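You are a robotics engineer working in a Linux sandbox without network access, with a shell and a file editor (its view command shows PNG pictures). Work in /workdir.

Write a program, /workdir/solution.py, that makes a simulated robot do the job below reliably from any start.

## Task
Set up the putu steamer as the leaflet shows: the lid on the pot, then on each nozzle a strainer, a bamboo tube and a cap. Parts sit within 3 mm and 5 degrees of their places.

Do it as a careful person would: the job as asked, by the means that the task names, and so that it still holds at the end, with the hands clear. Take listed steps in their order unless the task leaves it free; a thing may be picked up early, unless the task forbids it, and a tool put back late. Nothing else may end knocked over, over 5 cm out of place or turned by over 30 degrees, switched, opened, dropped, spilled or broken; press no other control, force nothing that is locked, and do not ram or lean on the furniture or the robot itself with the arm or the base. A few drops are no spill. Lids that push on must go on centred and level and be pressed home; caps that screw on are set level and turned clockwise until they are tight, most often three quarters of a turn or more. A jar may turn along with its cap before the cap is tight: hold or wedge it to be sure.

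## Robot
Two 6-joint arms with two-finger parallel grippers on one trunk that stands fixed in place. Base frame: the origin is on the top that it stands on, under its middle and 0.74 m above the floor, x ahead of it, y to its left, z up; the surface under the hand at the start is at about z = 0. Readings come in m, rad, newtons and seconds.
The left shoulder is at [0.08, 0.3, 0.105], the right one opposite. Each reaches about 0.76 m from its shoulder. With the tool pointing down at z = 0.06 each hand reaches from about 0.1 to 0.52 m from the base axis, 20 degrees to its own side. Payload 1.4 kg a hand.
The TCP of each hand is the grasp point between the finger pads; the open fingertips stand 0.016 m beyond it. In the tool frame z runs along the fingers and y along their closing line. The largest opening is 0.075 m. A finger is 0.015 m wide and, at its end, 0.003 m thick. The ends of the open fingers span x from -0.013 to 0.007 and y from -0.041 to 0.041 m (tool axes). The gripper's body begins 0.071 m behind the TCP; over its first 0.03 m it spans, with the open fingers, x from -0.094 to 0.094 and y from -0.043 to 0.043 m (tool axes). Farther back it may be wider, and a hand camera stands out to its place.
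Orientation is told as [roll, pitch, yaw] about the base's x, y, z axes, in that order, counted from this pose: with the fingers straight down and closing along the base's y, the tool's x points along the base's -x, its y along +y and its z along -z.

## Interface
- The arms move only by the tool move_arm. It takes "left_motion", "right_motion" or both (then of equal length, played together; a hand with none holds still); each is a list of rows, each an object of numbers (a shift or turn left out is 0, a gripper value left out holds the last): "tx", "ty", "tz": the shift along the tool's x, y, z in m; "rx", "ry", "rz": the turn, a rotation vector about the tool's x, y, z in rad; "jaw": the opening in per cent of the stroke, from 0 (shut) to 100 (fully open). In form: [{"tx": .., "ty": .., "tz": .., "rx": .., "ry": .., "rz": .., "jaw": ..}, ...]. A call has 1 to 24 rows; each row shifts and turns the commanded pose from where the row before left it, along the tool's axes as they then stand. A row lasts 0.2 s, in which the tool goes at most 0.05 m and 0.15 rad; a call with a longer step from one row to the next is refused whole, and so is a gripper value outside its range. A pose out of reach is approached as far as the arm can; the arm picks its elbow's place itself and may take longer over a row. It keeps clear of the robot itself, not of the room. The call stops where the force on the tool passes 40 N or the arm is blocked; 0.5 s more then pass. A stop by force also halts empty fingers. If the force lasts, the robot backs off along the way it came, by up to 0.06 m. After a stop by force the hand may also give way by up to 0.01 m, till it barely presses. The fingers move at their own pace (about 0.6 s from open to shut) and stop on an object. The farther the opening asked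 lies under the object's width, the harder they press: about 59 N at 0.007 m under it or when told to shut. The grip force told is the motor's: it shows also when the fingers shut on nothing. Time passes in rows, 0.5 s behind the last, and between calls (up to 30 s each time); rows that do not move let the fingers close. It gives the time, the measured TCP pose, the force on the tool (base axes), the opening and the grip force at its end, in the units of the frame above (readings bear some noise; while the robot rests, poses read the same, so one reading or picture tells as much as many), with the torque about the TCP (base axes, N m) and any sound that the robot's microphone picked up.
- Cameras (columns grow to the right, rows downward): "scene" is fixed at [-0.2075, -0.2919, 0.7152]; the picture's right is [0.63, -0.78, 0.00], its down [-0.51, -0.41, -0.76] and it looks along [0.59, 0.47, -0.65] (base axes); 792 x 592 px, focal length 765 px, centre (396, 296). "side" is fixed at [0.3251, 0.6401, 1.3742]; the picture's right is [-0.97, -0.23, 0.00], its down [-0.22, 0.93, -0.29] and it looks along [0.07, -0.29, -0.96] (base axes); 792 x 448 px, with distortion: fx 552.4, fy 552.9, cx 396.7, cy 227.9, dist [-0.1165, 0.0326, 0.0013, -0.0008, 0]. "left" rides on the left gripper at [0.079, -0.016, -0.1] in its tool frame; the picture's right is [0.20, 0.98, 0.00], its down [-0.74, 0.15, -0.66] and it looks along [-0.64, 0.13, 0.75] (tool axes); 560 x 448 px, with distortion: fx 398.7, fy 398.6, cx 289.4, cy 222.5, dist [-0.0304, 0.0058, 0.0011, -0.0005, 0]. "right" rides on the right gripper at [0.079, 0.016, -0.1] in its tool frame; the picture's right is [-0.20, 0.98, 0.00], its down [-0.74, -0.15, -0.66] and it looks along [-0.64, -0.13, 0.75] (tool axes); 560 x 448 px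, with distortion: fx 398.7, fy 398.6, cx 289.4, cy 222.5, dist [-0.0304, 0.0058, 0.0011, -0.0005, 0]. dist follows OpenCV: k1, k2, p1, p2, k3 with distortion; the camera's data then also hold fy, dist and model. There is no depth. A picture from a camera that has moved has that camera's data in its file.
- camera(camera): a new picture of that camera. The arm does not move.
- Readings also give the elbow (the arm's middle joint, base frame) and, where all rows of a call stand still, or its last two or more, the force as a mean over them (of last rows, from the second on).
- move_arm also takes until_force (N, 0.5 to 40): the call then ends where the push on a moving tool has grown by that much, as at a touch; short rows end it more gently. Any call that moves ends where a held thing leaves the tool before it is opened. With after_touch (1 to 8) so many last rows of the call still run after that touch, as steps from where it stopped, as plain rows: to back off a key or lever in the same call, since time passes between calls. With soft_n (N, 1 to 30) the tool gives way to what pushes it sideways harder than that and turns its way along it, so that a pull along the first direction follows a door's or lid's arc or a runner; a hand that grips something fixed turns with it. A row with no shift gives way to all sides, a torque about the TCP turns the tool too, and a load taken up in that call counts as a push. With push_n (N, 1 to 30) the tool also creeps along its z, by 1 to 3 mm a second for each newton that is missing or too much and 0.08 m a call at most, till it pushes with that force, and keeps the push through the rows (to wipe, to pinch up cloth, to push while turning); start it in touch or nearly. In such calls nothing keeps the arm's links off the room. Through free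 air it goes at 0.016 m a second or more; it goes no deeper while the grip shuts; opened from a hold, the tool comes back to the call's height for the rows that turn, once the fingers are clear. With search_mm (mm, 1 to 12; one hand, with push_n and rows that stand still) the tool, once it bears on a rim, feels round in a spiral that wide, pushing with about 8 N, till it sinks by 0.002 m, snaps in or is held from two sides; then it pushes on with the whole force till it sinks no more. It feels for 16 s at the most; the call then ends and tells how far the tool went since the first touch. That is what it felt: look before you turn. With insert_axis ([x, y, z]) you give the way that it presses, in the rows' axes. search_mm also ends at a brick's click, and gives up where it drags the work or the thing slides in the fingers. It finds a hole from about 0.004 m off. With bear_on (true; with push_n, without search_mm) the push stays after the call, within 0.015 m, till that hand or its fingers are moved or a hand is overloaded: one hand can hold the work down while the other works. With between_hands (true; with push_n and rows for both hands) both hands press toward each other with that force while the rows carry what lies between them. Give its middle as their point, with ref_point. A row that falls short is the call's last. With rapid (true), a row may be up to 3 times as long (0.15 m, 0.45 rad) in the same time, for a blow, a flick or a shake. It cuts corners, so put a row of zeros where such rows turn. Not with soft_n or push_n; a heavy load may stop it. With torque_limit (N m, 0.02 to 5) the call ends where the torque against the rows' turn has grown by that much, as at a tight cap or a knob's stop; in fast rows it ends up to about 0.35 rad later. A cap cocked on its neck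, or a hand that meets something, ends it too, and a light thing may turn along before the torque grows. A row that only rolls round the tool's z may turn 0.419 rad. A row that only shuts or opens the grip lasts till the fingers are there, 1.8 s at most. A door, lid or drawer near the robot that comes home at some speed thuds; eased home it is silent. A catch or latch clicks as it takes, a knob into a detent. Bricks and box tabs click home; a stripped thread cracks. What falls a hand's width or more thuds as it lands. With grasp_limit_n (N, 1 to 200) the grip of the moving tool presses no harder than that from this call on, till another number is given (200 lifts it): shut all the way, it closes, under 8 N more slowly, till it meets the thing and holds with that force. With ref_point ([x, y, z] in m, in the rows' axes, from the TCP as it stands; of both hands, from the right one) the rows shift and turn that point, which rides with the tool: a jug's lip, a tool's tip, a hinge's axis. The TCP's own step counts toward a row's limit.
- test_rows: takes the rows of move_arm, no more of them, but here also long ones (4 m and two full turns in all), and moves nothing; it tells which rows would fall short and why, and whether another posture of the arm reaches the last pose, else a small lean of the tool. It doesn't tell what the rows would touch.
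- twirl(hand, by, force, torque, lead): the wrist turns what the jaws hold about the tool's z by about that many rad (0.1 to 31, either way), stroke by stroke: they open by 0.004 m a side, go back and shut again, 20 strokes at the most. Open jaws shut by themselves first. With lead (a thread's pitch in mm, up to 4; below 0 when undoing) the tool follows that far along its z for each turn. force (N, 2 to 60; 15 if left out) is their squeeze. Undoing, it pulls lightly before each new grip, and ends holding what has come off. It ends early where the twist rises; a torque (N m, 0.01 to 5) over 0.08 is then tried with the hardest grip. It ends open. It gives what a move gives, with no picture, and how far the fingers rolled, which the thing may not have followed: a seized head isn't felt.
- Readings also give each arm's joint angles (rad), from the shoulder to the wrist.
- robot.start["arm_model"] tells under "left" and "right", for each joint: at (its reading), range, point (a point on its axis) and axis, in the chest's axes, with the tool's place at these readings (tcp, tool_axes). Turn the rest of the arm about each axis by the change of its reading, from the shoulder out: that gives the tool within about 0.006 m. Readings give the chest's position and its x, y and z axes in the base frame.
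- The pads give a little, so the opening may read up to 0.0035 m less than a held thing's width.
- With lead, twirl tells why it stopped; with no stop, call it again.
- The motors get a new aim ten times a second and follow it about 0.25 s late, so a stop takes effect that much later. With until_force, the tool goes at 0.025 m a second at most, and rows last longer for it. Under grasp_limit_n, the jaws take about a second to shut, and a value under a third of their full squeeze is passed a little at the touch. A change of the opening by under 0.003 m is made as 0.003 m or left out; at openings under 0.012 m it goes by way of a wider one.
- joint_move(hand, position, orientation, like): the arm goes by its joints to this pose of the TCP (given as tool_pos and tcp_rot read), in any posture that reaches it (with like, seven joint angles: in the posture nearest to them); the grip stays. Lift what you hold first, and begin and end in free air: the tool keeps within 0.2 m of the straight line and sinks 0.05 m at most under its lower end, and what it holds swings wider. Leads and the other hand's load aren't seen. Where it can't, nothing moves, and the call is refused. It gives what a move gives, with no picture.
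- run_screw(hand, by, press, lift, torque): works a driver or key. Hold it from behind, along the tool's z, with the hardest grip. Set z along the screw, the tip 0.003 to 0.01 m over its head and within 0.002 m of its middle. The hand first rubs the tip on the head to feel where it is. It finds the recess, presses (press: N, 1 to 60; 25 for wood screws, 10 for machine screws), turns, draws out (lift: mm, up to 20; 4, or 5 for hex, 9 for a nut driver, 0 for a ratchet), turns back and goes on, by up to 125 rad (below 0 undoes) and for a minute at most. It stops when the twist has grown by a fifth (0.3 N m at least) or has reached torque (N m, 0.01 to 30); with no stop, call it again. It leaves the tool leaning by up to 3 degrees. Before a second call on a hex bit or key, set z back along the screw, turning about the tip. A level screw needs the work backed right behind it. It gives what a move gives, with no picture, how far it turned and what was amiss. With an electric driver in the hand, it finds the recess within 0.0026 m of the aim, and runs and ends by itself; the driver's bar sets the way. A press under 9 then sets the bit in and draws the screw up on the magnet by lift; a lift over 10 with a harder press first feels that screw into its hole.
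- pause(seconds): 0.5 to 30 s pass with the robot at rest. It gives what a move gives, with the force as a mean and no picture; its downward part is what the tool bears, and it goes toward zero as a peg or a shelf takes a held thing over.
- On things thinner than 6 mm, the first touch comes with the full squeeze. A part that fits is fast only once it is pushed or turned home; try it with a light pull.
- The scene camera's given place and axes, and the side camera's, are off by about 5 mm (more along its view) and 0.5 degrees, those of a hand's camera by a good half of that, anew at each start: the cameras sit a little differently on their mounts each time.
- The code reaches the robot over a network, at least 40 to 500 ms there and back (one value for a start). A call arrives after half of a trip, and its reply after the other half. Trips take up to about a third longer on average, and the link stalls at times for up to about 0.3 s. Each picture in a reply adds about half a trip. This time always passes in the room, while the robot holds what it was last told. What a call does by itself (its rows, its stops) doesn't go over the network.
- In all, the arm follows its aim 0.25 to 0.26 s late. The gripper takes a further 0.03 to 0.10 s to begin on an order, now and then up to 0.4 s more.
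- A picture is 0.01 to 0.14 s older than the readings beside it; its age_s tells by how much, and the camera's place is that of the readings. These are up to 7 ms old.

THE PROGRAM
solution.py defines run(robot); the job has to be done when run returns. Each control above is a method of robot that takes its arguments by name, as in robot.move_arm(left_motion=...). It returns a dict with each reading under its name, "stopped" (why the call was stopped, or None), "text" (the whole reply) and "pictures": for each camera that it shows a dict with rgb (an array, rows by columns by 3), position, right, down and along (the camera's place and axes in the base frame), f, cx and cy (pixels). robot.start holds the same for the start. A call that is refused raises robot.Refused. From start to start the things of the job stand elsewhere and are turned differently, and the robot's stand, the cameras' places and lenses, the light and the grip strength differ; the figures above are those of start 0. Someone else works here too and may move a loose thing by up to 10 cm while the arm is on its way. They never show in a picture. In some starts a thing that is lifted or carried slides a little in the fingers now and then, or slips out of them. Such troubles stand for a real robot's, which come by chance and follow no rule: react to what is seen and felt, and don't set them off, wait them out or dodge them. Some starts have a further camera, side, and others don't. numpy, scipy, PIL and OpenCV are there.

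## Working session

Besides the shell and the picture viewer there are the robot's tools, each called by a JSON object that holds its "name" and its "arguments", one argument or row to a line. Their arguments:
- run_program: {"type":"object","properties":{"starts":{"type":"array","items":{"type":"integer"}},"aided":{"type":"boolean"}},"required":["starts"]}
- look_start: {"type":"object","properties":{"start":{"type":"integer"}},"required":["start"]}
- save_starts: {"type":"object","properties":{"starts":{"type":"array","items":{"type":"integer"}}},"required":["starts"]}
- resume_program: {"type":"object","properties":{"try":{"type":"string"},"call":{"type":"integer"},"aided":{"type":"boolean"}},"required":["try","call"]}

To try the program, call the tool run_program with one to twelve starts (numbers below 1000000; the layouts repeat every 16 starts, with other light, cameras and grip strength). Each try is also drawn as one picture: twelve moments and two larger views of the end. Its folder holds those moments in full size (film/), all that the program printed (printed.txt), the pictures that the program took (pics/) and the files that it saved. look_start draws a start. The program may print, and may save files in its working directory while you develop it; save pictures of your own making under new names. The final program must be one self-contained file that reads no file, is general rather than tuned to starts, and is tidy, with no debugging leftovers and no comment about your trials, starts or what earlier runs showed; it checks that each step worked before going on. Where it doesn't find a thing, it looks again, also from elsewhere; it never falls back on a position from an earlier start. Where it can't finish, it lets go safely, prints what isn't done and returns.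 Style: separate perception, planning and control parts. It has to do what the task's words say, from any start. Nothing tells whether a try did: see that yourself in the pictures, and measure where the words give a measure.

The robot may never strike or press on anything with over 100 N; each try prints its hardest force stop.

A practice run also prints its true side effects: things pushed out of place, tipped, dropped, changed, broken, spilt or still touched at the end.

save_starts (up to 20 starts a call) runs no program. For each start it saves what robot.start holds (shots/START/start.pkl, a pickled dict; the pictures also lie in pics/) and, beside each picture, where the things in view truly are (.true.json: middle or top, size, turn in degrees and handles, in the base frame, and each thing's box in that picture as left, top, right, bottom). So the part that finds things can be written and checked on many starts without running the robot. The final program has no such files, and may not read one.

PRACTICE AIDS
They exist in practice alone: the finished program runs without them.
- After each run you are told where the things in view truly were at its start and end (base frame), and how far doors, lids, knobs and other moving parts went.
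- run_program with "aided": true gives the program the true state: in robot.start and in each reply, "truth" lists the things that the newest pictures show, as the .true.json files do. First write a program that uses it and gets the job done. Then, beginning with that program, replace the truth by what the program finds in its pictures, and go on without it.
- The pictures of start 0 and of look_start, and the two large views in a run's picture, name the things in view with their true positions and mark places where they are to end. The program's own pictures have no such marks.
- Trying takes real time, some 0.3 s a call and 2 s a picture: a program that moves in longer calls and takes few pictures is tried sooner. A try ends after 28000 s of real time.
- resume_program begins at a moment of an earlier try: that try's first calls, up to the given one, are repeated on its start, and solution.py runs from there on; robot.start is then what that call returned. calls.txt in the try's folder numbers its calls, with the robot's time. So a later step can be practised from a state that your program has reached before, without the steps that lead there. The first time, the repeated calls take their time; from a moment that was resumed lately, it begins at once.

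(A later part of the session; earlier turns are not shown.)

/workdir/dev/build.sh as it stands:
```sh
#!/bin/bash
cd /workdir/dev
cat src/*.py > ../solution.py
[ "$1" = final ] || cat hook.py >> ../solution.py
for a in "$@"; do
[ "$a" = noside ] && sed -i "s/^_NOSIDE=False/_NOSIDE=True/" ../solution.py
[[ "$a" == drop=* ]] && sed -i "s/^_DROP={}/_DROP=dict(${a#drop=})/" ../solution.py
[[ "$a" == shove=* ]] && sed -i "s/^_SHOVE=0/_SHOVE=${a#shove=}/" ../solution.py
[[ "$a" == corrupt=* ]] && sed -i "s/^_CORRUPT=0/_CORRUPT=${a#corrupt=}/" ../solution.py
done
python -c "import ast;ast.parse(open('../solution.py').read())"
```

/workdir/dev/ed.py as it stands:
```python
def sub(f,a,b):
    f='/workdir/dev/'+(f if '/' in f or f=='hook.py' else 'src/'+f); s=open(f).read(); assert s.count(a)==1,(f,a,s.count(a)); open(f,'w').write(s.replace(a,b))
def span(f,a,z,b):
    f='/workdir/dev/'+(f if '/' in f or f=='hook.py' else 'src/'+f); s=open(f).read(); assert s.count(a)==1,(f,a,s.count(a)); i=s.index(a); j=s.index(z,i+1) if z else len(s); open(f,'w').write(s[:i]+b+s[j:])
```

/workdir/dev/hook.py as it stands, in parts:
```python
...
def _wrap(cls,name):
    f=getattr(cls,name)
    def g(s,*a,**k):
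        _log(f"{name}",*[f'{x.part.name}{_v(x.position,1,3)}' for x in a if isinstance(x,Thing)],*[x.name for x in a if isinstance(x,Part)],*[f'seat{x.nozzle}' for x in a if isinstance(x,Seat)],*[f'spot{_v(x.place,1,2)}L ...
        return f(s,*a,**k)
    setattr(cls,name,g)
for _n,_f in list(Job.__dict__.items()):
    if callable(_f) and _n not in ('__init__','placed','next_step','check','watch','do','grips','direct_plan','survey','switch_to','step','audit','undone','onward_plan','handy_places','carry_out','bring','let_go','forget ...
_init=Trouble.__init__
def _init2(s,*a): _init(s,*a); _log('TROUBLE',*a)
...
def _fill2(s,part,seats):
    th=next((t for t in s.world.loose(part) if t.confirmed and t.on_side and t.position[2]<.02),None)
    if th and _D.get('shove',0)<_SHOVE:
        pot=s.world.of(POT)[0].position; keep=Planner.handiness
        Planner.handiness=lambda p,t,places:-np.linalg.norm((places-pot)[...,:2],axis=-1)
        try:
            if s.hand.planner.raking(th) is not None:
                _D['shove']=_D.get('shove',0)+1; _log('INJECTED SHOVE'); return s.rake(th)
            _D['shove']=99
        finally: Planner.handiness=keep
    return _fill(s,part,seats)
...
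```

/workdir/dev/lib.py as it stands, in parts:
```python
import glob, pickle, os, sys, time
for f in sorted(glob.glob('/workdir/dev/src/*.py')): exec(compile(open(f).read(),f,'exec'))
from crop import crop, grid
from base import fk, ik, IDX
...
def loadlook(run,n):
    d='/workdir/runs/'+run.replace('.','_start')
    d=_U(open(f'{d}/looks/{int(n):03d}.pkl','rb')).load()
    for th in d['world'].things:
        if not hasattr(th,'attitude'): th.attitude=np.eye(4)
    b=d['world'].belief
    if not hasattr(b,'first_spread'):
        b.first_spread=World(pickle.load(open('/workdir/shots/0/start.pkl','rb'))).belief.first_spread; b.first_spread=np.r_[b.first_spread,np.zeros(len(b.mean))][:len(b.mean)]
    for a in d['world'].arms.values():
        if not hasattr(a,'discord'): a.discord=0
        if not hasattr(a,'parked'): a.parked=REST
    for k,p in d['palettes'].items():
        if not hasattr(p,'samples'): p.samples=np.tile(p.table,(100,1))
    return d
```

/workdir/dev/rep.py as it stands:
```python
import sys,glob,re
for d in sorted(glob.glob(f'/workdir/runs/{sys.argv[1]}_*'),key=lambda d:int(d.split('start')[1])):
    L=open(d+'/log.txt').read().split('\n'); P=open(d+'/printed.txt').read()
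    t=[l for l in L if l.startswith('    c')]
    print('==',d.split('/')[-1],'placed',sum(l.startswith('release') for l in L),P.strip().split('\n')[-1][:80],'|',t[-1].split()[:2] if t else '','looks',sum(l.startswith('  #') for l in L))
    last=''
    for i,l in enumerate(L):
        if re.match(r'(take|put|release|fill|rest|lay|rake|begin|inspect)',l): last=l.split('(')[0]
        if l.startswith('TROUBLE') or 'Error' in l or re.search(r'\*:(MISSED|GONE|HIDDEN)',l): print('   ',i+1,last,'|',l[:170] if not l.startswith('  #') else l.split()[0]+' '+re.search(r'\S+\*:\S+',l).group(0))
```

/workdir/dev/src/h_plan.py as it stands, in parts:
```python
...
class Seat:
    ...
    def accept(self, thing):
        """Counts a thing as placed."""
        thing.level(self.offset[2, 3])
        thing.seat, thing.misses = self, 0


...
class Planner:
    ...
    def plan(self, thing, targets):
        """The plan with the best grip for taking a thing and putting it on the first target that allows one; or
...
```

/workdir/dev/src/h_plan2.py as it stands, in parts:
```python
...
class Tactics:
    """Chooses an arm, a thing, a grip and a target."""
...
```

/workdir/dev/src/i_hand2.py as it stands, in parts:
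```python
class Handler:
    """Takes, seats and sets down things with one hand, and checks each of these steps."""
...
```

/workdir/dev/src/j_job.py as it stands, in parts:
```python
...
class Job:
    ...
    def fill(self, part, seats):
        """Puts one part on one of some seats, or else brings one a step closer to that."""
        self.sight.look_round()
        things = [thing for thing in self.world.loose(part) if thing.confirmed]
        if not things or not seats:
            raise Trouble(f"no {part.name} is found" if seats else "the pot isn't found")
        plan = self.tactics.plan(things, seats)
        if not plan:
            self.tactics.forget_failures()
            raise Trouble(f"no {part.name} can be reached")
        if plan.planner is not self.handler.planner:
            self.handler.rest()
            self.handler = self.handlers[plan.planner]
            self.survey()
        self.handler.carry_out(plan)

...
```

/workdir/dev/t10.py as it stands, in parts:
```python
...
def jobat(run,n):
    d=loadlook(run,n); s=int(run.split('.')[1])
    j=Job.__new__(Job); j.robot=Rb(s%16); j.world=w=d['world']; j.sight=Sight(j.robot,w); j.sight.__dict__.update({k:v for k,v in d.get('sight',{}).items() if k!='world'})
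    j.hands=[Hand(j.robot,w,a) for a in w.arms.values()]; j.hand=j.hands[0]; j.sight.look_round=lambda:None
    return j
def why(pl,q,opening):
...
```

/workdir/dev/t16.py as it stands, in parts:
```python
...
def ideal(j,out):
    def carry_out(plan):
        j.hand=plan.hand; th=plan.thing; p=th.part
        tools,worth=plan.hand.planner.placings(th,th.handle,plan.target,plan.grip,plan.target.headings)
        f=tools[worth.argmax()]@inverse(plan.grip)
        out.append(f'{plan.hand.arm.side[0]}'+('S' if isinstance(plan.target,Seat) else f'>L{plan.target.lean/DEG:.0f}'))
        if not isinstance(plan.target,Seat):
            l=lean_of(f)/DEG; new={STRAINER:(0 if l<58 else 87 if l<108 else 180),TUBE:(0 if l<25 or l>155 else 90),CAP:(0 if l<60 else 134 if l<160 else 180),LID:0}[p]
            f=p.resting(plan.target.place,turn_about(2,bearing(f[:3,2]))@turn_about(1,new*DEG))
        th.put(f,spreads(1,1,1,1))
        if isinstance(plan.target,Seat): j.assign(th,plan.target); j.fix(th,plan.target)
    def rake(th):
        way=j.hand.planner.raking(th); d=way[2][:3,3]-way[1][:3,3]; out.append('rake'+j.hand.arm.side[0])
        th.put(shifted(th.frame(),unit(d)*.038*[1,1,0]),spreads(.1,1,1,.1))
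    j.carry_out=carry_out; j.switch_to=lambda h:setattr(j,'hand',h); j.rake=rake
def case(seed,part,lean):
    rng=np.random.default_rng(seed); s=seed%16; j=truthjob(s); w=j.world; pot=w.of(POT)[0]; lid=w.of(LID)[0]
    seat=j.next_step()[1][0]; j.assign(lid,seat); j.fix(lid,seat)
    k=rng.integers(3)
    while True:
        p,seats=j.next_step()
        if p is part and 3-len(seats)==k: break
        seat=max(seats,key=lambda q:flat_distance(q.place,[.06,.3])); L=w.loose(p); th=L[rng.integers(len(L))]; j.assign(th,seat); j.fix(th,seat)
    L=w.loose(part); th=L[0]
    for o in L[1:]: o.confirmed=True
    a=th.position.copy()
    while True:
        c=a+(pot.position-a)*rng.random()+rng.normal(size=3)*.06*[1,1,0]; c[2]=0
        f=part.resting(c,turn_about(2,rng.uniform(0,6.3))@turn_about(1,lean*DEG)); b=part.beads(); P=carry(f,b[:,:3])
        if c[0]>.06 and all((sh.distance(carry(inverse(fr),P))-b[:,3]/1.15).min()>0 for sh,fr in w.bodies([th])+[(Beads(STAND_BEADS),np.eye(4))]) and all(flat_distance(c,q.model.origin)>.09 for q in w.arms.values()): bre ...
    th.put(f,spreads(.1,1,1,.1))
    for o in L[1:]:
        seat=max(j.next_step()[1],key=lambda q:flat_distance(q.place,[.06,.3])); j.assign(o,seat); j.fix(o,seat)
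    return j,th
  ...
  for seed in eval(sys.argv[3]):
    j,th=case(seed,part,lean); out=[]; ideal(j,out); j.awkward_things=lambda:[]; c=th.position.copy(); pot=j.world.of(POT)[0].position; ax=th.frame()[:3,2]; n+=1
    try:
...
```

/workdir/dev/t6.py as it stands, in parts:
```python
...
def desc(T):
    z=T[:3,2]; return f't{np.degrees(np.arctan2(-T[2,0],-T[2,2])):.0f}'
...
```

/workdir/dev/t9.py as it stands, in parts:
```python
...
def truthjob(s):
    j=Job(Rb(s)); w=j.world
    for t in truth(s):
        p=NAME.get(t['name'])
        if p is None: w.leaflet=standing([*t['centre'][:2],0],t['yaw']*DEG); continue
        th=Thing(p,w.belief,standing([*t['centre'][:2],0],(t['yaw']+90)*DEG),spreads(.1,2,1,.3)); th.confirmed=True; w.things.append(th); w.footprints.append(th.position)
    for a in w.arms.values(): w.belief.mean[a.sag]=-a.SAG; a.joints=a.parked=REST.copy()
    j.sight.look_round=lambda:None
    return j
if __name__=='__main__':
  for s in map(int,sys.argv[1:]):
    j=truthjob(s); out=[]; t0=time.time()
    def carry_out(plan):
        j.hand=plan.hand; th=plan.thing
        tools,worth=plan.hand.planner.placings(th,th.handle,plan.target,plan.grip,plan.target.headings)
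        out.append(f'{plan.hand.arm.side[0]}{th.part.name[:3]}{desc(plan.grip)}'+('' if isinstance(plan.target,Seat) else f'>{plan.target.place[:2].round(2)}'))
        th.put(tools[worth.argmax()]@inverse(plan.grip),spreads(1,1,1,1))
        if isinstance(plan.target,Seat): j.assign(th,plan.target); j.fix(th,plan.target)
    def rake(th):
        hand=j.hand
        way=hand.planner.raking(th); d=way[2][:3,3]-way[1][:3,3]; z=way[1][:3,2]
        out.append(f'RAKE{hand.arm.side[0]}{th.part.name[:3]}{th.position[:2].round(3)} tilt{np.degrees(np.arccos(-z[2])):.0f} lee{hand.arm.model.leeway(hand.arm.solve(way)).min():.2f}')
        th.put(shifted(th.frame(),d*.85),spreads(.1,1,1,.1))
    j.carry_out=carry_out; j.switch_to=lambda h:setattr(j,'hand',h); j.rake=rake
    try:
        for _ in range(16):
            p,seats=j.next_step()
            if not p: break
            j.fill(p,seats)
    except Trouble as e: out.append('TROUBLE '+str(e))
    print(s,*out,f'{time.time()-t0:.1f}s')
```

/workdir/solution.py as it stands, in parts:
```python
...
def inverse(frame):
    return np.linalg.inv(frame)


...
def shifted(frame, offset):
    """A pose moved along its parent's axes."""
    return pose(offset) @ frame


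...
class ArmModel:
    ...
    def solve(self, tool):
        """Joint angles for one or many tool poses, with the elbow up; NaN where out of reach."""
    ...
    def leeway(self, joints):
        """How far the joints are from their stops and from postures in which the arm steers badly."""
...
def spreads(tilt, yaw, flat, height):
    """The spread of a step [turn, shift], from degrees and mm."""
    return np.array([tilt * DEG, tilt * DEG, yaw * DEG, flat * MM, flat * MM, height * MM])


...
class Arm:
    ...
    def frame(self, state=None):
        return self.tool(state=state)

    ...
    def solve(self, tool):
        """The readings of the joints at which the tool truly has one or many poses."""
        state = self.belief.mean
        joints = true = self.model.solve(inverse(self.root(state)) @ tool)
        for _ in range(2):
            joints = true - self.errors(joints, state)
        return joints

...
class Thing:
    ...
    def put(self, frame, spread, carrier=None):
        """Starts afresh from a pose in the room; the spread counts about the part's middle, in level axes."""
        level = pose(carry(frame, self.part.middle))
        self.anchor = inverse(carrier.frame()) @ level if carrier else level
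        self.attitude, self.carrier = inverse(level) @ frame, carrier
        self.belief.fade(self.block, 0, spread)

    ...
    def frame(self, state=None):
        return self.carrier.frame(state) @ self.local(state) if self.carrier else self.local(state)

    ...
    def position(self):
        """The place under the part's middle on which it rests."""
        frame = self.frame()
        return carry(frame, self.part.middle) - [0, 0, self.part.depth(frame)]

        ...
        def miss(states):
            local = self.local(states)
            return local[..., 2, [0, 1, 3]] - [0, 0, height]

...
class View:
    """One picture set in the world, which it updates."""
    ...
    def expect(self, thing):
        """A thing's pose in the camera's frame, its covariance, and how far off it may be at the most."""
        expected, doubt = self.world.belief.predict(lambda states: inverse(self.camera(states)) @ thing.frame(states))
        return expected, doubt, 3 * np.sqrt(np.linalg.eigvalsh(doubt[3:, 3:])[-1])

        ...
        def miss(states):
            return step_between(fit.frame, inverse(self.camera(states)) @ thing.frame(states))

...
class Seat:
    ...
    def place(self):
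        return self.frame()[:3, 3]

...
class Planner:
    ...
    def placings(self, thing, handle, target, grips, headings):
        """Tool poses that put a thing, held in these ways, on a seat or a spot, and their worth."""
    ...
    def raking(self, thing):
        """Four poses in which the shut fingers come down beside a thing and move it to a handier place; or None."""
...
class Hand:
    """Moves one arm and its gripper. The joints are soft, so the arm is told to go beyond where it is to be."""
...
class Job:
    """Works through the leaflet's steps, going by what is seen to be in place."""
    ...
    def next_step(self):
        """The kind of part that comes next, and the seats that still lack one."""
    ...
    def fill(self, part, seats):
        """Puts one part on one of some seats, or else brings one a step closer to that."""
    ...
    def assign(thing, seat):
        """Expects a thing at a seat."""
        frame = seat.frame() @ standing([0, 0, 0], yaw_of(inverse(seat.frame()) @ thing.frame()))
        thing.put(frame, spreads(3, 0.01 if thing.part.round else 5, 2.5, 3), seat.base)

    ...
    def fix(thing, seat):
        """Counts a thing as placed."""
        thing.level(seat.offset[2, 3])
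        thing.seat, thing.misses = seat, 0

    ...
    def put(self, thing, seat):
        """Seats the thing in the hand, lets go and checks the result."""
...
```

```bash
cd /workdir/dev; python - <<'EOF'
from ed import *
# dev tools
sub('./lib.py','''exec(compile(open(f).read(),f,'exec'))
''','''exec(compile(open(f).read().replace('if miss @ weight @ miss > gate:','if setattr(self,"surprise",miss@weight@miss) or self.surprise>gate:'),f,'exec'))
_bo=View.bears_out
def _bo2(s,p,fit,h): s.last=fit; return _bo(s,p,fit,h)
View.bears_out=_bo2
''')
sub('./lib.py','''        if not hasattr(a,'discord'): a.discord=0
''','''        if not hasattr(a,'discord'): a.discord=0
        if not hasattr(a,'views'): a.views=3
''')
sub('./build.sh','''[ "$1" = final ] || cat hook.py >> ../solution.py
''','''[ "$1" = final ] || { cat hook.py >> ../solution.py; sed -i 's/if miss @ weight @ miss > gate:/if setattr(self,"surprise",miss@weight@miss) or self.surprise>gate:/' ../solution.py; }
''')
span('./t9.py','''    j.sight.look_round=lambda:None''',None,'''    j.sight.look_round=lambda:None
    return j
def mock(j,carry_out,rake):
    j.survey=lambda:None
    for h in j.handlers.values():
        h.rest=lambda:None; h.carry_out=lambda plan:rake(plan) if plan.grip is None else carry_out(plan)
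if __name__=='__main__':
  for s in map(int,sys.argv[1:]):
    j=truthjob(s); out=[]; t0=time.time()
    def carry_out(plan):
        th=plan.thing
        tools,worth=plan.planner.placings(th,th.handle,plan.target,plan.grip,plan.target.headings)
        out.append(f'{plan.planner.arm.side[0]}{th.part.name[:3]}{desc(plan.grip)}'+('' if isinstance(plan.target,Seat) else f'>{plan.target.place[:2].round(2)}'))
        th.put(tools[worth.argmax()]@inverse(plan.grip),spreads(1,1,1,1))
        if isinstance(plan.target,Seat): plan.target.expect(th); plan.target.accept(th)
    def rake(plan):
        th=plan.thing; arm=plan.planner.arm
        way=plan.planner.raking(th); d=way[2][:3,3]-way[1][:3,3]; z=way[1][:3,2]
        out.append(f'RAKE{arm.side[0]}{th.part.name[:3]}{th.position[:2].round(3)} tilt{np.degrees(np.arccos(-z[2])):.0f} lee{arm.model.leeway(arm.solve(way)).min():.2f}')
        th.put(shifted(th.frame(),d*.85),spreads(.1,1,1,.1))
    mock(j,carry_out,rake)
    try:
        for _ in range(16):
            p,seats=next_step(j.world)
            if not p: break
            j.fill(p,seats)
    except Trouble as e: out.append('TROUBLE '+str(e))
    print(s,*out,f'{time.time()-t0:.1f}s')
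''')
sub('./t10.py','''    j.hands=[Hand(j.robot,w,a) for a in w.arms.values()]; j.hand=j.hands[0]; j.sight.look_round=lambda:None
''','''    j.tactics=Tactics(w); j.handlers={p:Handler(Hand(j.robot,p),j.sight) for p in j.tactics.planners}; j.handler=j.handlers[j.tactics.planners[0]]; j.sight.look_round=lambda:None
''')
s=open('t16.py').read()
s=s.replace('j.hand=plan.hand; ','').replace('plan.hand.planner','plan.planner').replace('plan.hand.arm','plan.planner.arm').replace('j.assign(th,plan.target); j.fix(th,plan.target)','plan.target.expect(th); plan.target.accept(th)')
s=s.replace('def rake(th):\n        way=j.hand.planner.raking(th)','def rake(plan):\n        th=plan.thing; way=plan.planner.raking(th)').replace("j.hand.arm.side","plan.planner.arm.side").replace("j.carry_out=carry_out; j.switch_to=lambda h:setattr(j,'hand',h); j.rake=rake","mock(j,carry_out,rake)")
import re
s=re.sub(r'j\.assign\((\w+),seat\); j\.fix\(\w+,seat\)',r'seat.expect(\1); seat.accept(\1)',s).replace('j.next_step()','next_step(j.world)').replace('j.awkward_things=','j.tactics.awkward_things=')
open('t16.py','w').write(s)
f='hook.py'
span(f,'''for _n,_f in list(Job.__dict__''','''_init=Trouble''','''for _c,_ns in ((Job,'begin fill inspect'),(Handler,'rest take put release lay rake set_down recover suspect_seats'),(Tactics,'shifting_plan turning_plan')):
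    for _n in _ns.split(): _wrap(_c,_n)
_bo=View.bears_out
def _bo2(s,p,fit,h): s.last=fit; return _bo(s,p,fit,h)
View.bears_out=_bo2
''')
sub(f,"if s.hand.planner.raking(th)","if s.handler.planner.raking(th)")
sub(f,"return s.rake(th)","return s.handler.rake(th)")
EOF
export OMP_NUM_THREADS=1 OPENBLAS_NUM_THREADS=1; (python t9.py 8 9 10 11 12 13 14 15 > /tmp/p2.txt 2>&1 &); python t9.py 0 1 2 3 4 5 6 7 | cut -c1-260; sleep 15; cut -c1-260 /tmp/p2.txt; python t16.py t 90 "range(6)" v; ./build.sh; python -c "import sys; sys.path.insert(0,'/workdir'); import solution"
```

```text
0 llidt25 lstrt15 lstrt15 lstrt10 ltubt25 ltubt25 ltubt25 lcapt30 lcapt30 lcapt25 15.9s
1 RAKEllid[ 0.729 -0.06 ] tilt54 lee0.50 rlidt55 lstrt30 lstrt35>[0.48 0.03] lstrt15 RAKElstr[0.758 0.181] tilt54 lee0.32 lstrt50>[0.58 0.19] lstrt25 ltubt25 ltubt25 ltubt25 lcapt30 lcapt30 lcapt25 30.8s
2 llidt40 lstrt15 lstrt30 lstrt5 ltubt25 ltubt25 ltubt25 lcapt30 lcapt35 lcapt25 13.7s
3 llidt45 lstrt20 lstrt40>[0.54 0.45] lstrt15 lstrt40>[0.48 0.48] lstrt15 ltubt30 ltubt25 ltubt25 lcapt30 lcapt30 lcapt25 27.5s
4 llidt35 lstrt15 lstrt10 lstrt15 ltubt25 ltubt25 ltubt25 lcapt30 lcapt30 lcapt30 16.7s
5 llidt30 lstrt15 lstrt15 lstrt5 lcapt-0>[0.19 0.16] ltubt25 ltubt25 ltubt25 lcapt30 lcapt30 lcapt30 19.8s
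6 llidt45 lstrt15 lstrt10 lstrt25 lcapt-0>[0.19 0.22] ltubt25 ltubt25 ltubt25 lcapt25 lcapt25 lcapt30 20.5s
7 llidt45 lstrt15 lstrt10 lstrt20 ltubt25 ltubt25 ltubt25 lcapt30 lcapt30 lcapt30 13.9s
8 llidt35 lstrt15 lstrt15 lstrt-0 ltubt25 ltubt25 ltubt25 lcapt30 lcapt30 lcapt30 19.5s
9 llidt35 lstrt10 lstrt15 lstrt40>[0.35 0.42] lstrt15 ltubt25 ltubt30 ltubt25 lcapt30 lcapt30 lcapt30 23.8s
10 llidt55 lstrt25 lstrt25 lstrt35>[0.54 0.1 ] lstrt20 lcapt40>[ 0.32 -0.16] ltubt30 ltubt35 ltubt25 lcapt35 lcapt35 lcapt25 20.5s
11 llidt25 lstrt15 lstrt15 lstrt-0 ltubt25 ltubt25 ltubt25 lcapt30 lcapt30 lcapt30 19.5s
12 llidt30 lstrt15 lstrt20 lstrt25 ltubt15 ltubt25 ltubt25 lcapt30 lcapt25 lcapt25 13.4s
13 llidt20 lstrt15 lstrt25 lstrt10 ltubt25 ltubt25 ltubt20 lcapt30 lcapt30 lcapt25 18.2s
14 llidt50 lstrt15 lstrt15 lstrt25 ltubt25 ltubt25 ltubt30 lcapt30 lcapt30 lcapt30 13.3s
15 llidt40 lstrt10 lstrt10 lstrt15 ltubt25 ltubt25 ltubt25 lcapt30 lcapt30 lcapt20 16.9s
0 [ 0.14 -0.02] pot 0.265 at -118 axis-vs-radial 51 leaf 0.25 l>L180 lS
1 [0.28 0.07] pot 0.172 at -118 axis-vs-radial 30 leaf 0.30 l>L0 lS
2 [0.52 0.07] pot 0.166 at -34 axis-vs-radial 70 leaf 0.05 l>L180 lS
3 [0.61 0.28] pot 0.159 at -1 axis-vs-radial 158 leaf 0.09 TROUBLE
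4 [ 0.25 -0.08] pot 0.408 at -108 axis-vs-radial 168 leaf 0.18 l>L0 lS
5 [0.34 0.08] pot 0.163 at -85 axis-vs-radial 112 leaf 0.16 l>L180 lS
tube 90.0 bad 1 of 6 raked 0 9s
```

{"name": "run_program", "arguments": {
  "starts": [112,113,114,115,116,117,118,119]
}}

```text
start 112: the program ran to its end; ended at 593 s after 308 calls; force stops 0; side effects: none; picture: runs/023_start112/film.png
truly, at the start (base frame, m): putu pot middle [0.366, 0.125, 0.038], turned -50.0 degrees; nozzle lid middle [0.602, 0.298, 0.019], turned -137.0 degrees; brass strainer middle [0.419, 0.329, 0.007], turned -87.0 degrees; bamboo tube middle [0.281, 0.294, 0.04], turned 68.0 degrees; wooden cap middle [0.199, 0.242, 0.015], turned 131.0 degrees; brass strainer middle [0.443, 0.421, 0.007], turned 110.0 degrees; bamboo tube middle [0.457, -0.025, 0.04], turned 98.0 degrees; wooden cap middle [0.352, -0.198, 0.015], turned 115.0 degrees; brass strainer middle [0.547, 0.448, 0.007], turned 150.0 degrees; bamboo tube middle [0.171, -0.041, 0.04], turned -98.0 degrees; wooden cap middle [0.237, -0.108, 0.015], turned -82.0 degrees; steamer leaflet middle [0.647, -0.081, 0.133], turned -139.0 degrees
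truly, at the end (base frame, m): putu pot middle [0.366, 0.125, 0.038], turned -50.0 degrees; nozzle lid middle [0.367, 0.124, 0.086], turned -174.0 degrees; bamboo tube middle [0.418, 0.16, 0.118], turned 29.0 degrees; wooden cap middle [0.31, 0.149, 0.165], turned 36.0 degrees; bamboo tube middle [0.31, 0.149, 0.118], turned 86.0 degrees; wooden cap middle [0.419, 0.16, 0.165], turned 150.0 degrees; bamboo tube middle [0.373, 0.063, 0.118], turned -62.0 degrees; wooden cap middle [0.373, 0.062, 0.165], turned -46.0 degrees
Setback: the lid isn't where it was
Setback: stopped in row 5 (left hand): the held thing left the tool; the commanded pose is now the measured one
The steamer is set up.

start 113: the program ran to its end; ended at 909 s after 401 calls; force stops 0; side effects: none; picture: runs/023_start113/film.png
truly, at the start (base frame, m): putu pot middle [0.4, 0.193, 0.038], turned -8.0 degrees; nozzle lid middle [0.729, -0.06, 0.019], turned 170.0 degrees; brass strainer middle [0.453, -0.147, 0.007], turned 133.0 degrees; bamboo tube middle [0.155, -0.041, 0.04], turned -170.0 degrees; wooden cap middle [0.192, 0.042, 0.015], turned -8.0 degrees; brass strainer middle [0.593, 0.167, 0.007], turned 57.0 degrees; bamboo tube middle [0.252, -0.049, 0.04], turned -72.0 degrees; wooden cap middle [0.202, 0.2, 0.015], turned -86.0 degrees; brass strainer middle [0.758, 0.181, 0.007], turned 173.0 degrees; bamboo tube middle [0.391, -0.014, 0.04], turned -118.0 degrees; wooden cap middle [0.073, 0.09, 0.015], turned -134.0 degrees; steamer leaflet middle [0.473, -0.346, 0.133], turned -170.0 degrees
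truly, at the end (base frame, m): putu pot middle [0.394, 0.194, 0.038], turned -7.0 degrees; nozzle lid middle [0.392, 0.195, 0.086], turned -148.0 degrees; brass strainer middle [0.421, 0.25, 0.097], turned 172.0 degrees; bamboo tube middle [0.155, -0.041, 0.04], turned -170.0 degrees; wooden cap middle [0.192, 0.042, 0.015], turned -8.0 degrees; brass strainer middle [0.425, 0.143, 0.097], turned 47.0 degrees; bamboo tube middle [0.252, -0.049, 0.04], turned -72.0 degrees; wooden cap middle [0.202, 0.2, 0.015], turned -86.0 degrees; brass strainer middle [0.62, 0.208, 0.016], turned 111.0 degrees; bamboo tube middle [0.391, -0.014, 0.04], turned -118.0 degrees; wooden cap middle [0.073, 0.09, 0.015], turned -134.0 degrees; steamer leaflet middle [0.473, -0.346, 0.133], turned -170.0 degrees
Setback: the planned grip on the strainer doesn't fit any more
Setback: the strainer isn't where it was
Setback: the strainer isn't where it was
Setback: the strainer isn't where it was
Setback: the strainer isn't where it was
Setback: no strainer can be reached
Setback: the strainer isn't where it was
Setback: the strainer isn't where it was
Setback: no strainer can be reached
Setback: the strainer isn't where it was
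Not in place: 1 of 3 strainers, 3 of 3 tubes, 3 of 3 caps.

start 114: the program ran to its end; ended at 604 s after 306 calls; force stops 0; side effects: none; picture: runs/023_start114/film.png
truly, at the start (base frame, m): putu pot middle [0.409, 0.199, 0.038], turned -135.0 degrees; nozzle lid middle [0.665, 0.38, 0.019], turned -127.0 degrees; brass strainer middle [0.276, 0.343, 0.007], turned 125.0 degrees; bamboo tube middle [0.312, 0.026, 0.04], turned -7.0 degrees; wooden cap middle [0.153, 0.175, 0.015], turned 106.0 degrees; brass strainer middle [0.502, 0.322, 0.007], turned 18.0 degrees; bamboo tube middle [0.23, 0.067, 0.04], turned 85.0 degrees; wooden cap middle [0.459, -0.136, 0.015], turned 66.0 degrees; brass strainer middle [0.587, 0.549, 0.007], turned -55.0 degrees; bamboo tube middle [0.408, -0.017, 0.04], turned 172.0 degrees; wooden cap middle [0.271, 0.134, 0.015], turned -42.0 degrees; steamer leaflet middle [0.694, 0.04, 0.133], turned -132.0 degrees
truly, at the end (base frame, m): putu pot middle [0.409, 0.199, 0.038], turned -135.0 degrees; nozzle lid middle [0.409, 0.198, 0.086], turned -150.0 degrees; bamboo tube middle [0.44, 0.144, 0.118], turned 17.0 degrees; wooden cap middle [0.348, 0.199, 0.165], turned -158.0 degrees; bamboo tube middle [0.347, 0.199, 0.118], turned 110.0 degrees; wooden cap middle [0.44, 0.143, 0.165], turned 89.0 degrees; bamboo tube middle [0.44, 0.252, 0.118], turned -151.0 degrees; wooden cap middle [0.44, 0.252, 0.165], turned -67.0 degrees
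The steamer is set up.

start 115: the program ran to its end; ended at 602 s after 328 calls; force stops 0; side effects: none; picture: runs/023_start115/film.png
truly, at the start (base frame, m): putu pot middle [0.456, 0.286, 0.038], turned -124.0 degrees; nozzle lid middle [0.676, 0.427, 0.019], turned 134.0 degrees; brass strainer middle [0.604, 0.576, 0.007], turned 160.0 degrees; bamboo tube middle [0.372, 0.034, 0.04], turned 117.0 degrees; wooden cap middle [0.253, 0.118, 0.015], turned -5.0 degrees; brass strainer middle [0.499, 0.484, 0.007], turned -155.0 degrees; bamboo tube middle [0.104, 0.094, 0.04], turned 127.0 degrees; wooden cap middle [0.151, 0.18, 0.015], turned -128.0 degrees; brass strainer middle [0.573, 0.655, 0.007], turned -36.0 degrees; bamboo tube middle [0.302, 0.205, 0.04], turned -167.0 degrees; wooden cap middle [0.292, -0.041, 0.015], turned 147.0 degrees; steamer leaflet middle [0.659, 0.032, 0.133], turned -134.0 degrees
truly, at the end (base frame, m): putu pot middle [0.456, 0.286, 0.038], turned -124.0 degrees; nozzle lid middle [0.455, 0.285, 0.086], turned 138.0 degrees; bamboo tube middle [0.515, 0.272, 0.118], turned 153.0 degrees; wooden cap middle [0.436, 0.345, 0.165], turned 43.0 degrees; bamboo tube middle [0.413, 0.239, 0.118], turned 175.0 degrees; wooden cap middle [0.413, 0.239, 0.165], turned -8.0 degrees; bamboo tube middle [0.436, 0.344, 0.118], turned -130.0 degrees; wooden cap middle [0.516, 0.272, 0.165], turned -153.0 degrees
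The steamer is set up.

start 116: the program ran to its end; ended at 475 s after 273 calls; force stops 0; side effects: none; picture: runs/023_start116/film.png
truly, at the start (base frame, m): putu pot middle [0.356, 0.316, 0.038], turned 141.0 degrees; nozzle lid middle [0.643, 0.386, 0.019], turned -57.0 degrees; brass strainer middle [0.455, 0.097, 0.007], turned 109.0 degrees; bamboo tube middle [0.347, -0.112, 0.04], turned -170.0 degrees; wooden cap middle [0.269, 0.09, 0.015], turned 109.0 degrees; brass strainer middle [0.536, 0.154, 0.007], turned 155.0 degrees; bamboo tube middle [0.48, 0.197, 0.04], turned -48.0 degrees; wooden cap middle [0.344, 0.048, 0.015], turned -138.0 degrees; brass strainer middle [0.439, 0.47, 0.007], turned 120.0 degrees; bamboo tube middle [0.121, 0.082, 0.04], turned -64.0 degrees; wooden cap middle [0.248, -0.008, 0.015], turned -133.0 degrees; steamer leaflet middle [0.673, 0.044, 0.133], turned -137.0 degrees
truly, at the end (base frame, m): putu pot middle [0.356, 0.316, 0.038], turned 141.0 degrees; nozzle lid middle [0.355, 0.316, 0.086], turned -66.0 degrees; bamboo tube middle [0.348, 0.254, 0.118], turned -122.0 degrees; wooden cap middle [0.349, 0.255, 0.165], turned 145.0 degrees; bamboo tube middle [0.411, 0.341, 0.118], turned -25.0 degrees; wooden cap middle [0.306, 0.353, 0.165], turned -91.0 degrees; bamboo tube middle [0.305, 0.353, 0.118], turned 7.0 degrees; wooden cap middle [0.411, 0.341, 0.165], turned -62.0 degrees
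The steamer is set up.

start 117: the program ran to its end; ended at 536 s after 305 calls; force stops 0; side effects: none; picture: runs/023_start117/film.png
truly, at the start (base frame, m): putu pot middle [0.351, 0.244, 0.038], turned -132.0 degrees; nozzle lid middle [0.612, 0.324, 0.019], turned -134.0 degrees; brass strainer middle [0.226, 0.143, 0.007], turned 107.0 degrees; bamboo tube middle [0.385, -0.032, 0.04], turned -141.0 degrees; wooden cap middle [0.207, -0.127, 0.015], turned -19.0 degrees; brass strainer middle [0.437, 0.454, 0.007], turned 78.0 degrees; bamboo tube middle [0.234, 0.007, 0.04], turned 134.0 degrees; wooden cap middle [0.16, 0.27, 0.015], turned -89.0 degrees; brass strainer middle [0.498, 0.512, 0.007], turned 160.0 degrees; bamboo tube middle [0.513, 0.106, 0.04], turned -158.0 degrees; wooden cap middle [0.128, 0.027, 0.015], turned 154.0 degrees; steamer leaflet middle [0.573, -0.1, 0.133], turned -146.0 degrees
truly, at the end (base frame, m): putu pot middle [0.351, 0.244, 0.038], turned -132.0 degrees; nozzle lid middle [0.35, 0.244, 0.086], turned -150.0 degrees; bamboo tube middle [0.289, 0.244, 0.118], turned -105.0 degrees; wooden cap middle [0.381, 0.191, 0.165], turned 43.0 degrees; bamboo tube middle [0.381, 0.298, 0.118], turned -166.0 degrees; wooden cap middle [0.289, 0.243, 0.165], turned -149.0 degrees; bamboo tube middle [0.381, 0.191, 0.118], turned -159.0 degrees; wooden cap middle [0.382, 0.298, 0.165], turned -133.0 degrees; steamer leaflet middle [0.573, -0.1, 0.133], turned -146.0 degrees
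The steamer is set up.

start 118: the program ran to its end; ended at 619 s after 321 calls; force stops 0; side effects: none; picture: runs/023_start118/film.png
truly, at the start (base frame, m): putu pot middle [0.351, 0.329, 0.038], turned 133.0 degrees; nozzle lid middle [0.683, 0.403, 0.019], turned -136.0 degrees; brass strainer middle [0.536, 0.597, 0.007], turned 159.0 degrees; bamboo tube middle [0.212, -0.048, 0.04], turned 40.0 degrees; wooden cap middle [0.407, 0.157, 0.015], turned -160.0 degrees; brass strainer middle [0.48, 0.429, 0.007], turned -16.0 degrees; bamboo tube middle [0.289, 0.047, 0.04], turned -75.0 degrees; wooden cap middle [0.162, 0.362, 0.015], turned 64.0 degrees; brass strainer middle [0.429, 0.548, 0.007], turned 39.0 degrees; bamboo tube middle [0.207, 0.134, 0.04], turned -92.0 degrees; wooden cap middle [0.055, 0.098, 0.015], turned -156.0 degrees; steamer leaflet middle [0.553, 0.022, 0.133], turned -123.0 degrees
truly, at the end (base frame, m): putu pot middle [0.351, 0.329, 0.038], turned 133.0 degrees; nozzle lid middle [0.351, 0.328, 0.086], turned -150.0 degrees; bamboo tube middle [0.382, 0.274, 0.118], turned 112.0 degrees; wooden cap middle [0.382, 0.381, 0.165], turned -124.0 degrees; bamboo tube middle [0.382, 0.381, 0.118], turned -15.0 degrees; wooden cap middle [0.289, 0.328, 0.165], turned -45.0 degrees; bamboo tube middle [0.289, 0.328, 0.118], turned -43.0 degrees; wooden cap middle [0.381, 0.274, 0.165], turned -24.0 degrees; steamer leaflet middle [0.553, 0.022, 0.133], turned -123.0 degrees
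The steamer is set up.

start 119: the program ran to its end; ended at 699 s after 410 calls; force stops 0; side effects: none; picture: runs/023_start119/film.png
truly, at the start (base frame, m): putu pot middle [0.376, 0.306, 0.038], turned -41.0 degrees; nozzle lid middle [0.691, 0.378, 0.019], turned -131.0 degrees; brass strainer middle [0.485, 0.571, 0.007], turned 39.0 degrees; bamboo tube middle [0.235, -0.11, 0.04], turned -126.0 degrees; wooden cap middle [0.354, 0.077, 0.015], turned 167.0 degrees; brass strainer middle [0.575, 0.17, 0.007], turned 168.0 degrees; bamboo tube middle [0.208, 0.171, 0.04], turned -113.0 degrees; wooden cap middle [0.437, -0.029, 0.015], turned 28.0 degrees; brass strainer middle [0.465, 0.466, 0.007], turned -143.0 degrees; bamboo tube middle [0.452, 0.133, 0.04], turned 143.0 degrees; wooden cap middle [0.344, -0.072, 0.015], turned -148.0 degrees; steamer leaflet middle [0.646, -0.059, 0.133], turned -139.0 degrees
truly, at the end (base frame, m): putu pot middle [0.376, 0.306, 0.038], turned -41.0 degrees; nozzle lid middle [0.376, 0.304, 0.086], turned -140.0 degrees; bamboo tube middle [0.316, 0.294, 0.118], turned -132.0 degrees; wooden cap middle [0.417, 0.256, 0.165], turned -159.0 degrees; bamboo tube middle [0.398, 0.362, 0.118], turned -95.0 degrees; wooden cap middle [0.399, 0.363, 0.165], turned 71.0 degrees; bamboo tube middle [0.417, 0.256, 0.118], turned 165.0 degrees; wooden cap middle [0.317, 0.294, 0.165], turned -53.0 degrees
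Setback: stopped in row 8 (left hand): the held thing left the tool; the commanded pose is now the measured one
Setback: stopped in row 16 (left hand): the held thing left the tool; the commanded pose is now the measured one
The steamer is set up.
```

```bash
cd /workdir/dev; python rep.py 023; grep -n -v "^    c\|^  #\|miss" ../runs/023_start113/log.txt | sed -n 1,90p | cut -c1-120
```

```text
== 023_start112 placed 10 The steamer is set up. | ['c306', '591s'] looks 131
    33 take lid[0.594 0.298 -0.000]  | TROUBLE the lid isn't where it was
    230 put tube[0.272 0.293 0.020] seat1  | TROUBLE stopped in row 5 (left hand): the held thing left the tool; the commanded pose is now the measured one
== 023_start113 placed 3 Not in place: 1 of 3 strainers, 3 of 3 tubes, 3 of 3 caps. | ['c401', '909s'] looks 193
    273 take strainer[0.736 0.193 -0.000]  | TROUBLE the planned grip on the strainer doesn't fit any more
    319 take strainer[0.699 0.193 -0.000]  | #114 str*:MISSED0.68
    320 take strainer[0.699 0.193 -0.000]  | TROUBLE the strainer isn't where it was
    323 take strainer[0.699 0.193 -0.000]  | #115 str*:MISSED0.55
    327 lay strainer[0.700 0.193 0.032] spot[0.70 0.19 0.00]L0  | #116 str*:MISSED0.73
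    364 put strainer[0.706 0.191 0.019] seat1  | #128 str*:MISSED0.44
    372 put strainer[0.706 0.191 0.019] seat1  | #130 str*:MISSED0.39
    373 put strainer[0.706 0.191 0.019] seat1  | TROUBLE the strainer isn't where it was
    376 put strainer[0.706 0.191 0.019] seat1  | #131 str*:MISSED0.72
    381 lay strainer[0.347 0.193 0.128] spot[0.71 0.19 0.00]L10  | #132 str*:MISSED0.39
    395 take strainer[0.624 0.207 0.000]  | TROUBLE the strainer isn't where it was
    414 take strainer[0.640 0.204 0.000]  | TROUBLE the strainer isn't where it was
    426 fill strainer  | TROUBLE no strainer can be reached
    441 take strainer[0.625 0.211 0.001]  | TROUBLE the strainer isn't where it was
    474 take strainer[0.634 0.209 0.000]  | TROUBLE the strainer isn't where it was
    486 fill strainer  | TROUBLE no strainer can be reached
    499 take strainer[0.635 0.212 0.000]  | TROUBLE the strainer isn't where it was
== 023_start114 placed 10 The steamer is set up. | ['c304', '603s'] looks 137
== 023_start115 placed 10 The steamer is set up. | ['c326', '601s'] looks 134
== 023_start116 placed 10 The steamer is set up. | ['c271', '474s'] looks 115
== 023_start117 placed 10 The steamer is set up. | ['c303', '536s'] looks 129
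== 023_start118 placed 10 The steamer is set up. | ['c319', '618s'] looks 126
== 023_start119 placed 10 The steamer is set up. | ['c408', '698s'] looks 164
    231 put tube[0.238 -0.111 0.020] seat1  | TROUBLE stopped in row 8 (left hand): the held thing left the tool; the commanded pose is now the measured one
    320 put tube[0.288 -0.162 0.020] seat2  | TROUBLE stopped in row 16 (left hand): the held thing left the tool; the commanded pose is now the measured one
1:begin (cpu 0)
8:rest (cpu 8)
14:rest (cpu 10)
29:fill lid (cpu 19)
32:shifting_plan lid[0.740 -0.055 -0.000] (cpu 20)
33:rake lid[0.740 -0.055 -0.000] (cpu 22)
50:fill lid (cpu 27)
53:shifting_plan lid[0.719 -0.042 -0.000] (cpu 27)
54:rake lid[0.719 -0.042 -0.000] (cpu 30)
70:fill lid (cpu 34)
73:rest (cpu 35)
81:take lid[0.696 -0.029 -0.000] (cpu 39)
96:put lid[0.692 -0.031 0.007] seatNone (cpu 41)
132:release lid[0.408 0.193 0.067] seatNone (cpu 52)
138:fill strainer (cpu 52)
141:rest (cpu 53)
144:take strainer[0.601 0.170 0.000] (cpu 53)
157:put strainer[0.600 0.168 0.019] seat2 (cpu 54)
172:release strainer[0.438 0.139 0.091] seat2 (cpu 56)
177:fill strainer (cpu 57)
180:shifting_plan strainer[0.463 -0.145 0.000] (cpu 58)
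181:take strainer[0.463 -0.145 0.000] (cpu 62)
194:lay strainer[0.463 -0.147 0.028] spot[0.51 0.03 0.00]L0 (cpu 64)
205:fill strainer (cpu 66)
208:take strainer[0.513 0.031 0.000] (cpu 67)
219:put strainer[0.514 0.031 0.022] seat0 (cpu 68)
232:release strainer[0.439 0.246 0.091] seat0 (cpu 69)
237:fill strainer (cpu 70)
240:shifting_plan strainer[0.766 0.184 -0.000] (cpu 71)
241:rake strainer[0.766 0.184 -0.000] (cpu 74)
265:fill strainer (cpu 80)
268:shifting_plan strainer[0.736 0.193 -0.000] (cpu 81)
269:take strainer[0.736 0.193 -0.000] (cpu 84)
273:TROUBLE the planned grip on the strainer doesn't fit any more
274:recover (cpu 84)
279:fill strainer (cpu 85)
282:shifting_plan strainer[0.737 0.193 0.000] (cpu 86)
283:rake strainer[0.737 0.193 0.000] (cpu 90)
302:fill strainer (cpu 94)
305:shifting_plan strainer[0.699 0.193 -0.000] (cpu 94)
306:take strainer[0.699 0.193 -0.000] (cpu 97)
320:TROUBLE the strainer isn't where it was
321:recover (cpu 98)
324:set_down strainer[0.700 0.193 0.032] (cpu 99)
325:lay strainer[0.700 0.193 0.032] spot[0.70 0.19 0.00]L0 (cpu 99)
335:fill strainer (cpu 101)
338:take strainer[0.706 0.193 0.000] (cpu 102)
351:put strainer[0.706 0.191 0.019] seat1 (cpu 103)
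373:TROUBLE the strainer isn't where it was
374:recover (cpu 107)
377:set_down strainer[0.347 0.193 0.128] (cpu 108)
378:lay strainer[0.347 0.193 0.128] spot[0.71 0.19 0.00]L10 (cpu 111)
389:fill strainer (cpu 113)
392:take strainer[0.624 0.207 0.000] (cpu 114)
395:TROUBLE the strainer isn't where it was
396:recover (cpu 115)
407:fill strainer (cpu 121)
410:take strainer[0.640 0.204 0.000] (cpu 122)
414:TROUBLE the strainer isn't where it was
415:recover (cpu 123)
422:fill strainer (cpu 125)
425:turning_plan strainer[0.629 0.210 0.000] (cpu 126)
426:TROUBLE no strainer can be reached
427:recover (cpu 128)
434:fill strainer (cpu 131)
437:take strainer[0.625 0.211 0.001] (cpu 132)
441:TROUBLE the strainer isn't where it was
442:recover (cpu 132)
467:fill strainer (cpu 146)
470:take strainer[0.634 0.209 0.000] (cpu 147)
474:TROUBLE the strainer isn't where it was
475:recover (cpu 148)
482:fill strainer (cpu 150)
485:shifting_plan strainer[0.636 0.211 0.000] (cpu 150)
486:TROUBLE no strainer can be reached
487:recover (cpu 153)
492:fill strainer (cpu 154)
495:take strainer[0.635 0.212 0.000] (cpu 155)
499:TROUBLE the strainer isn't where it was
500:recover (cpu 156)
505:rest (cpu 157)
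```

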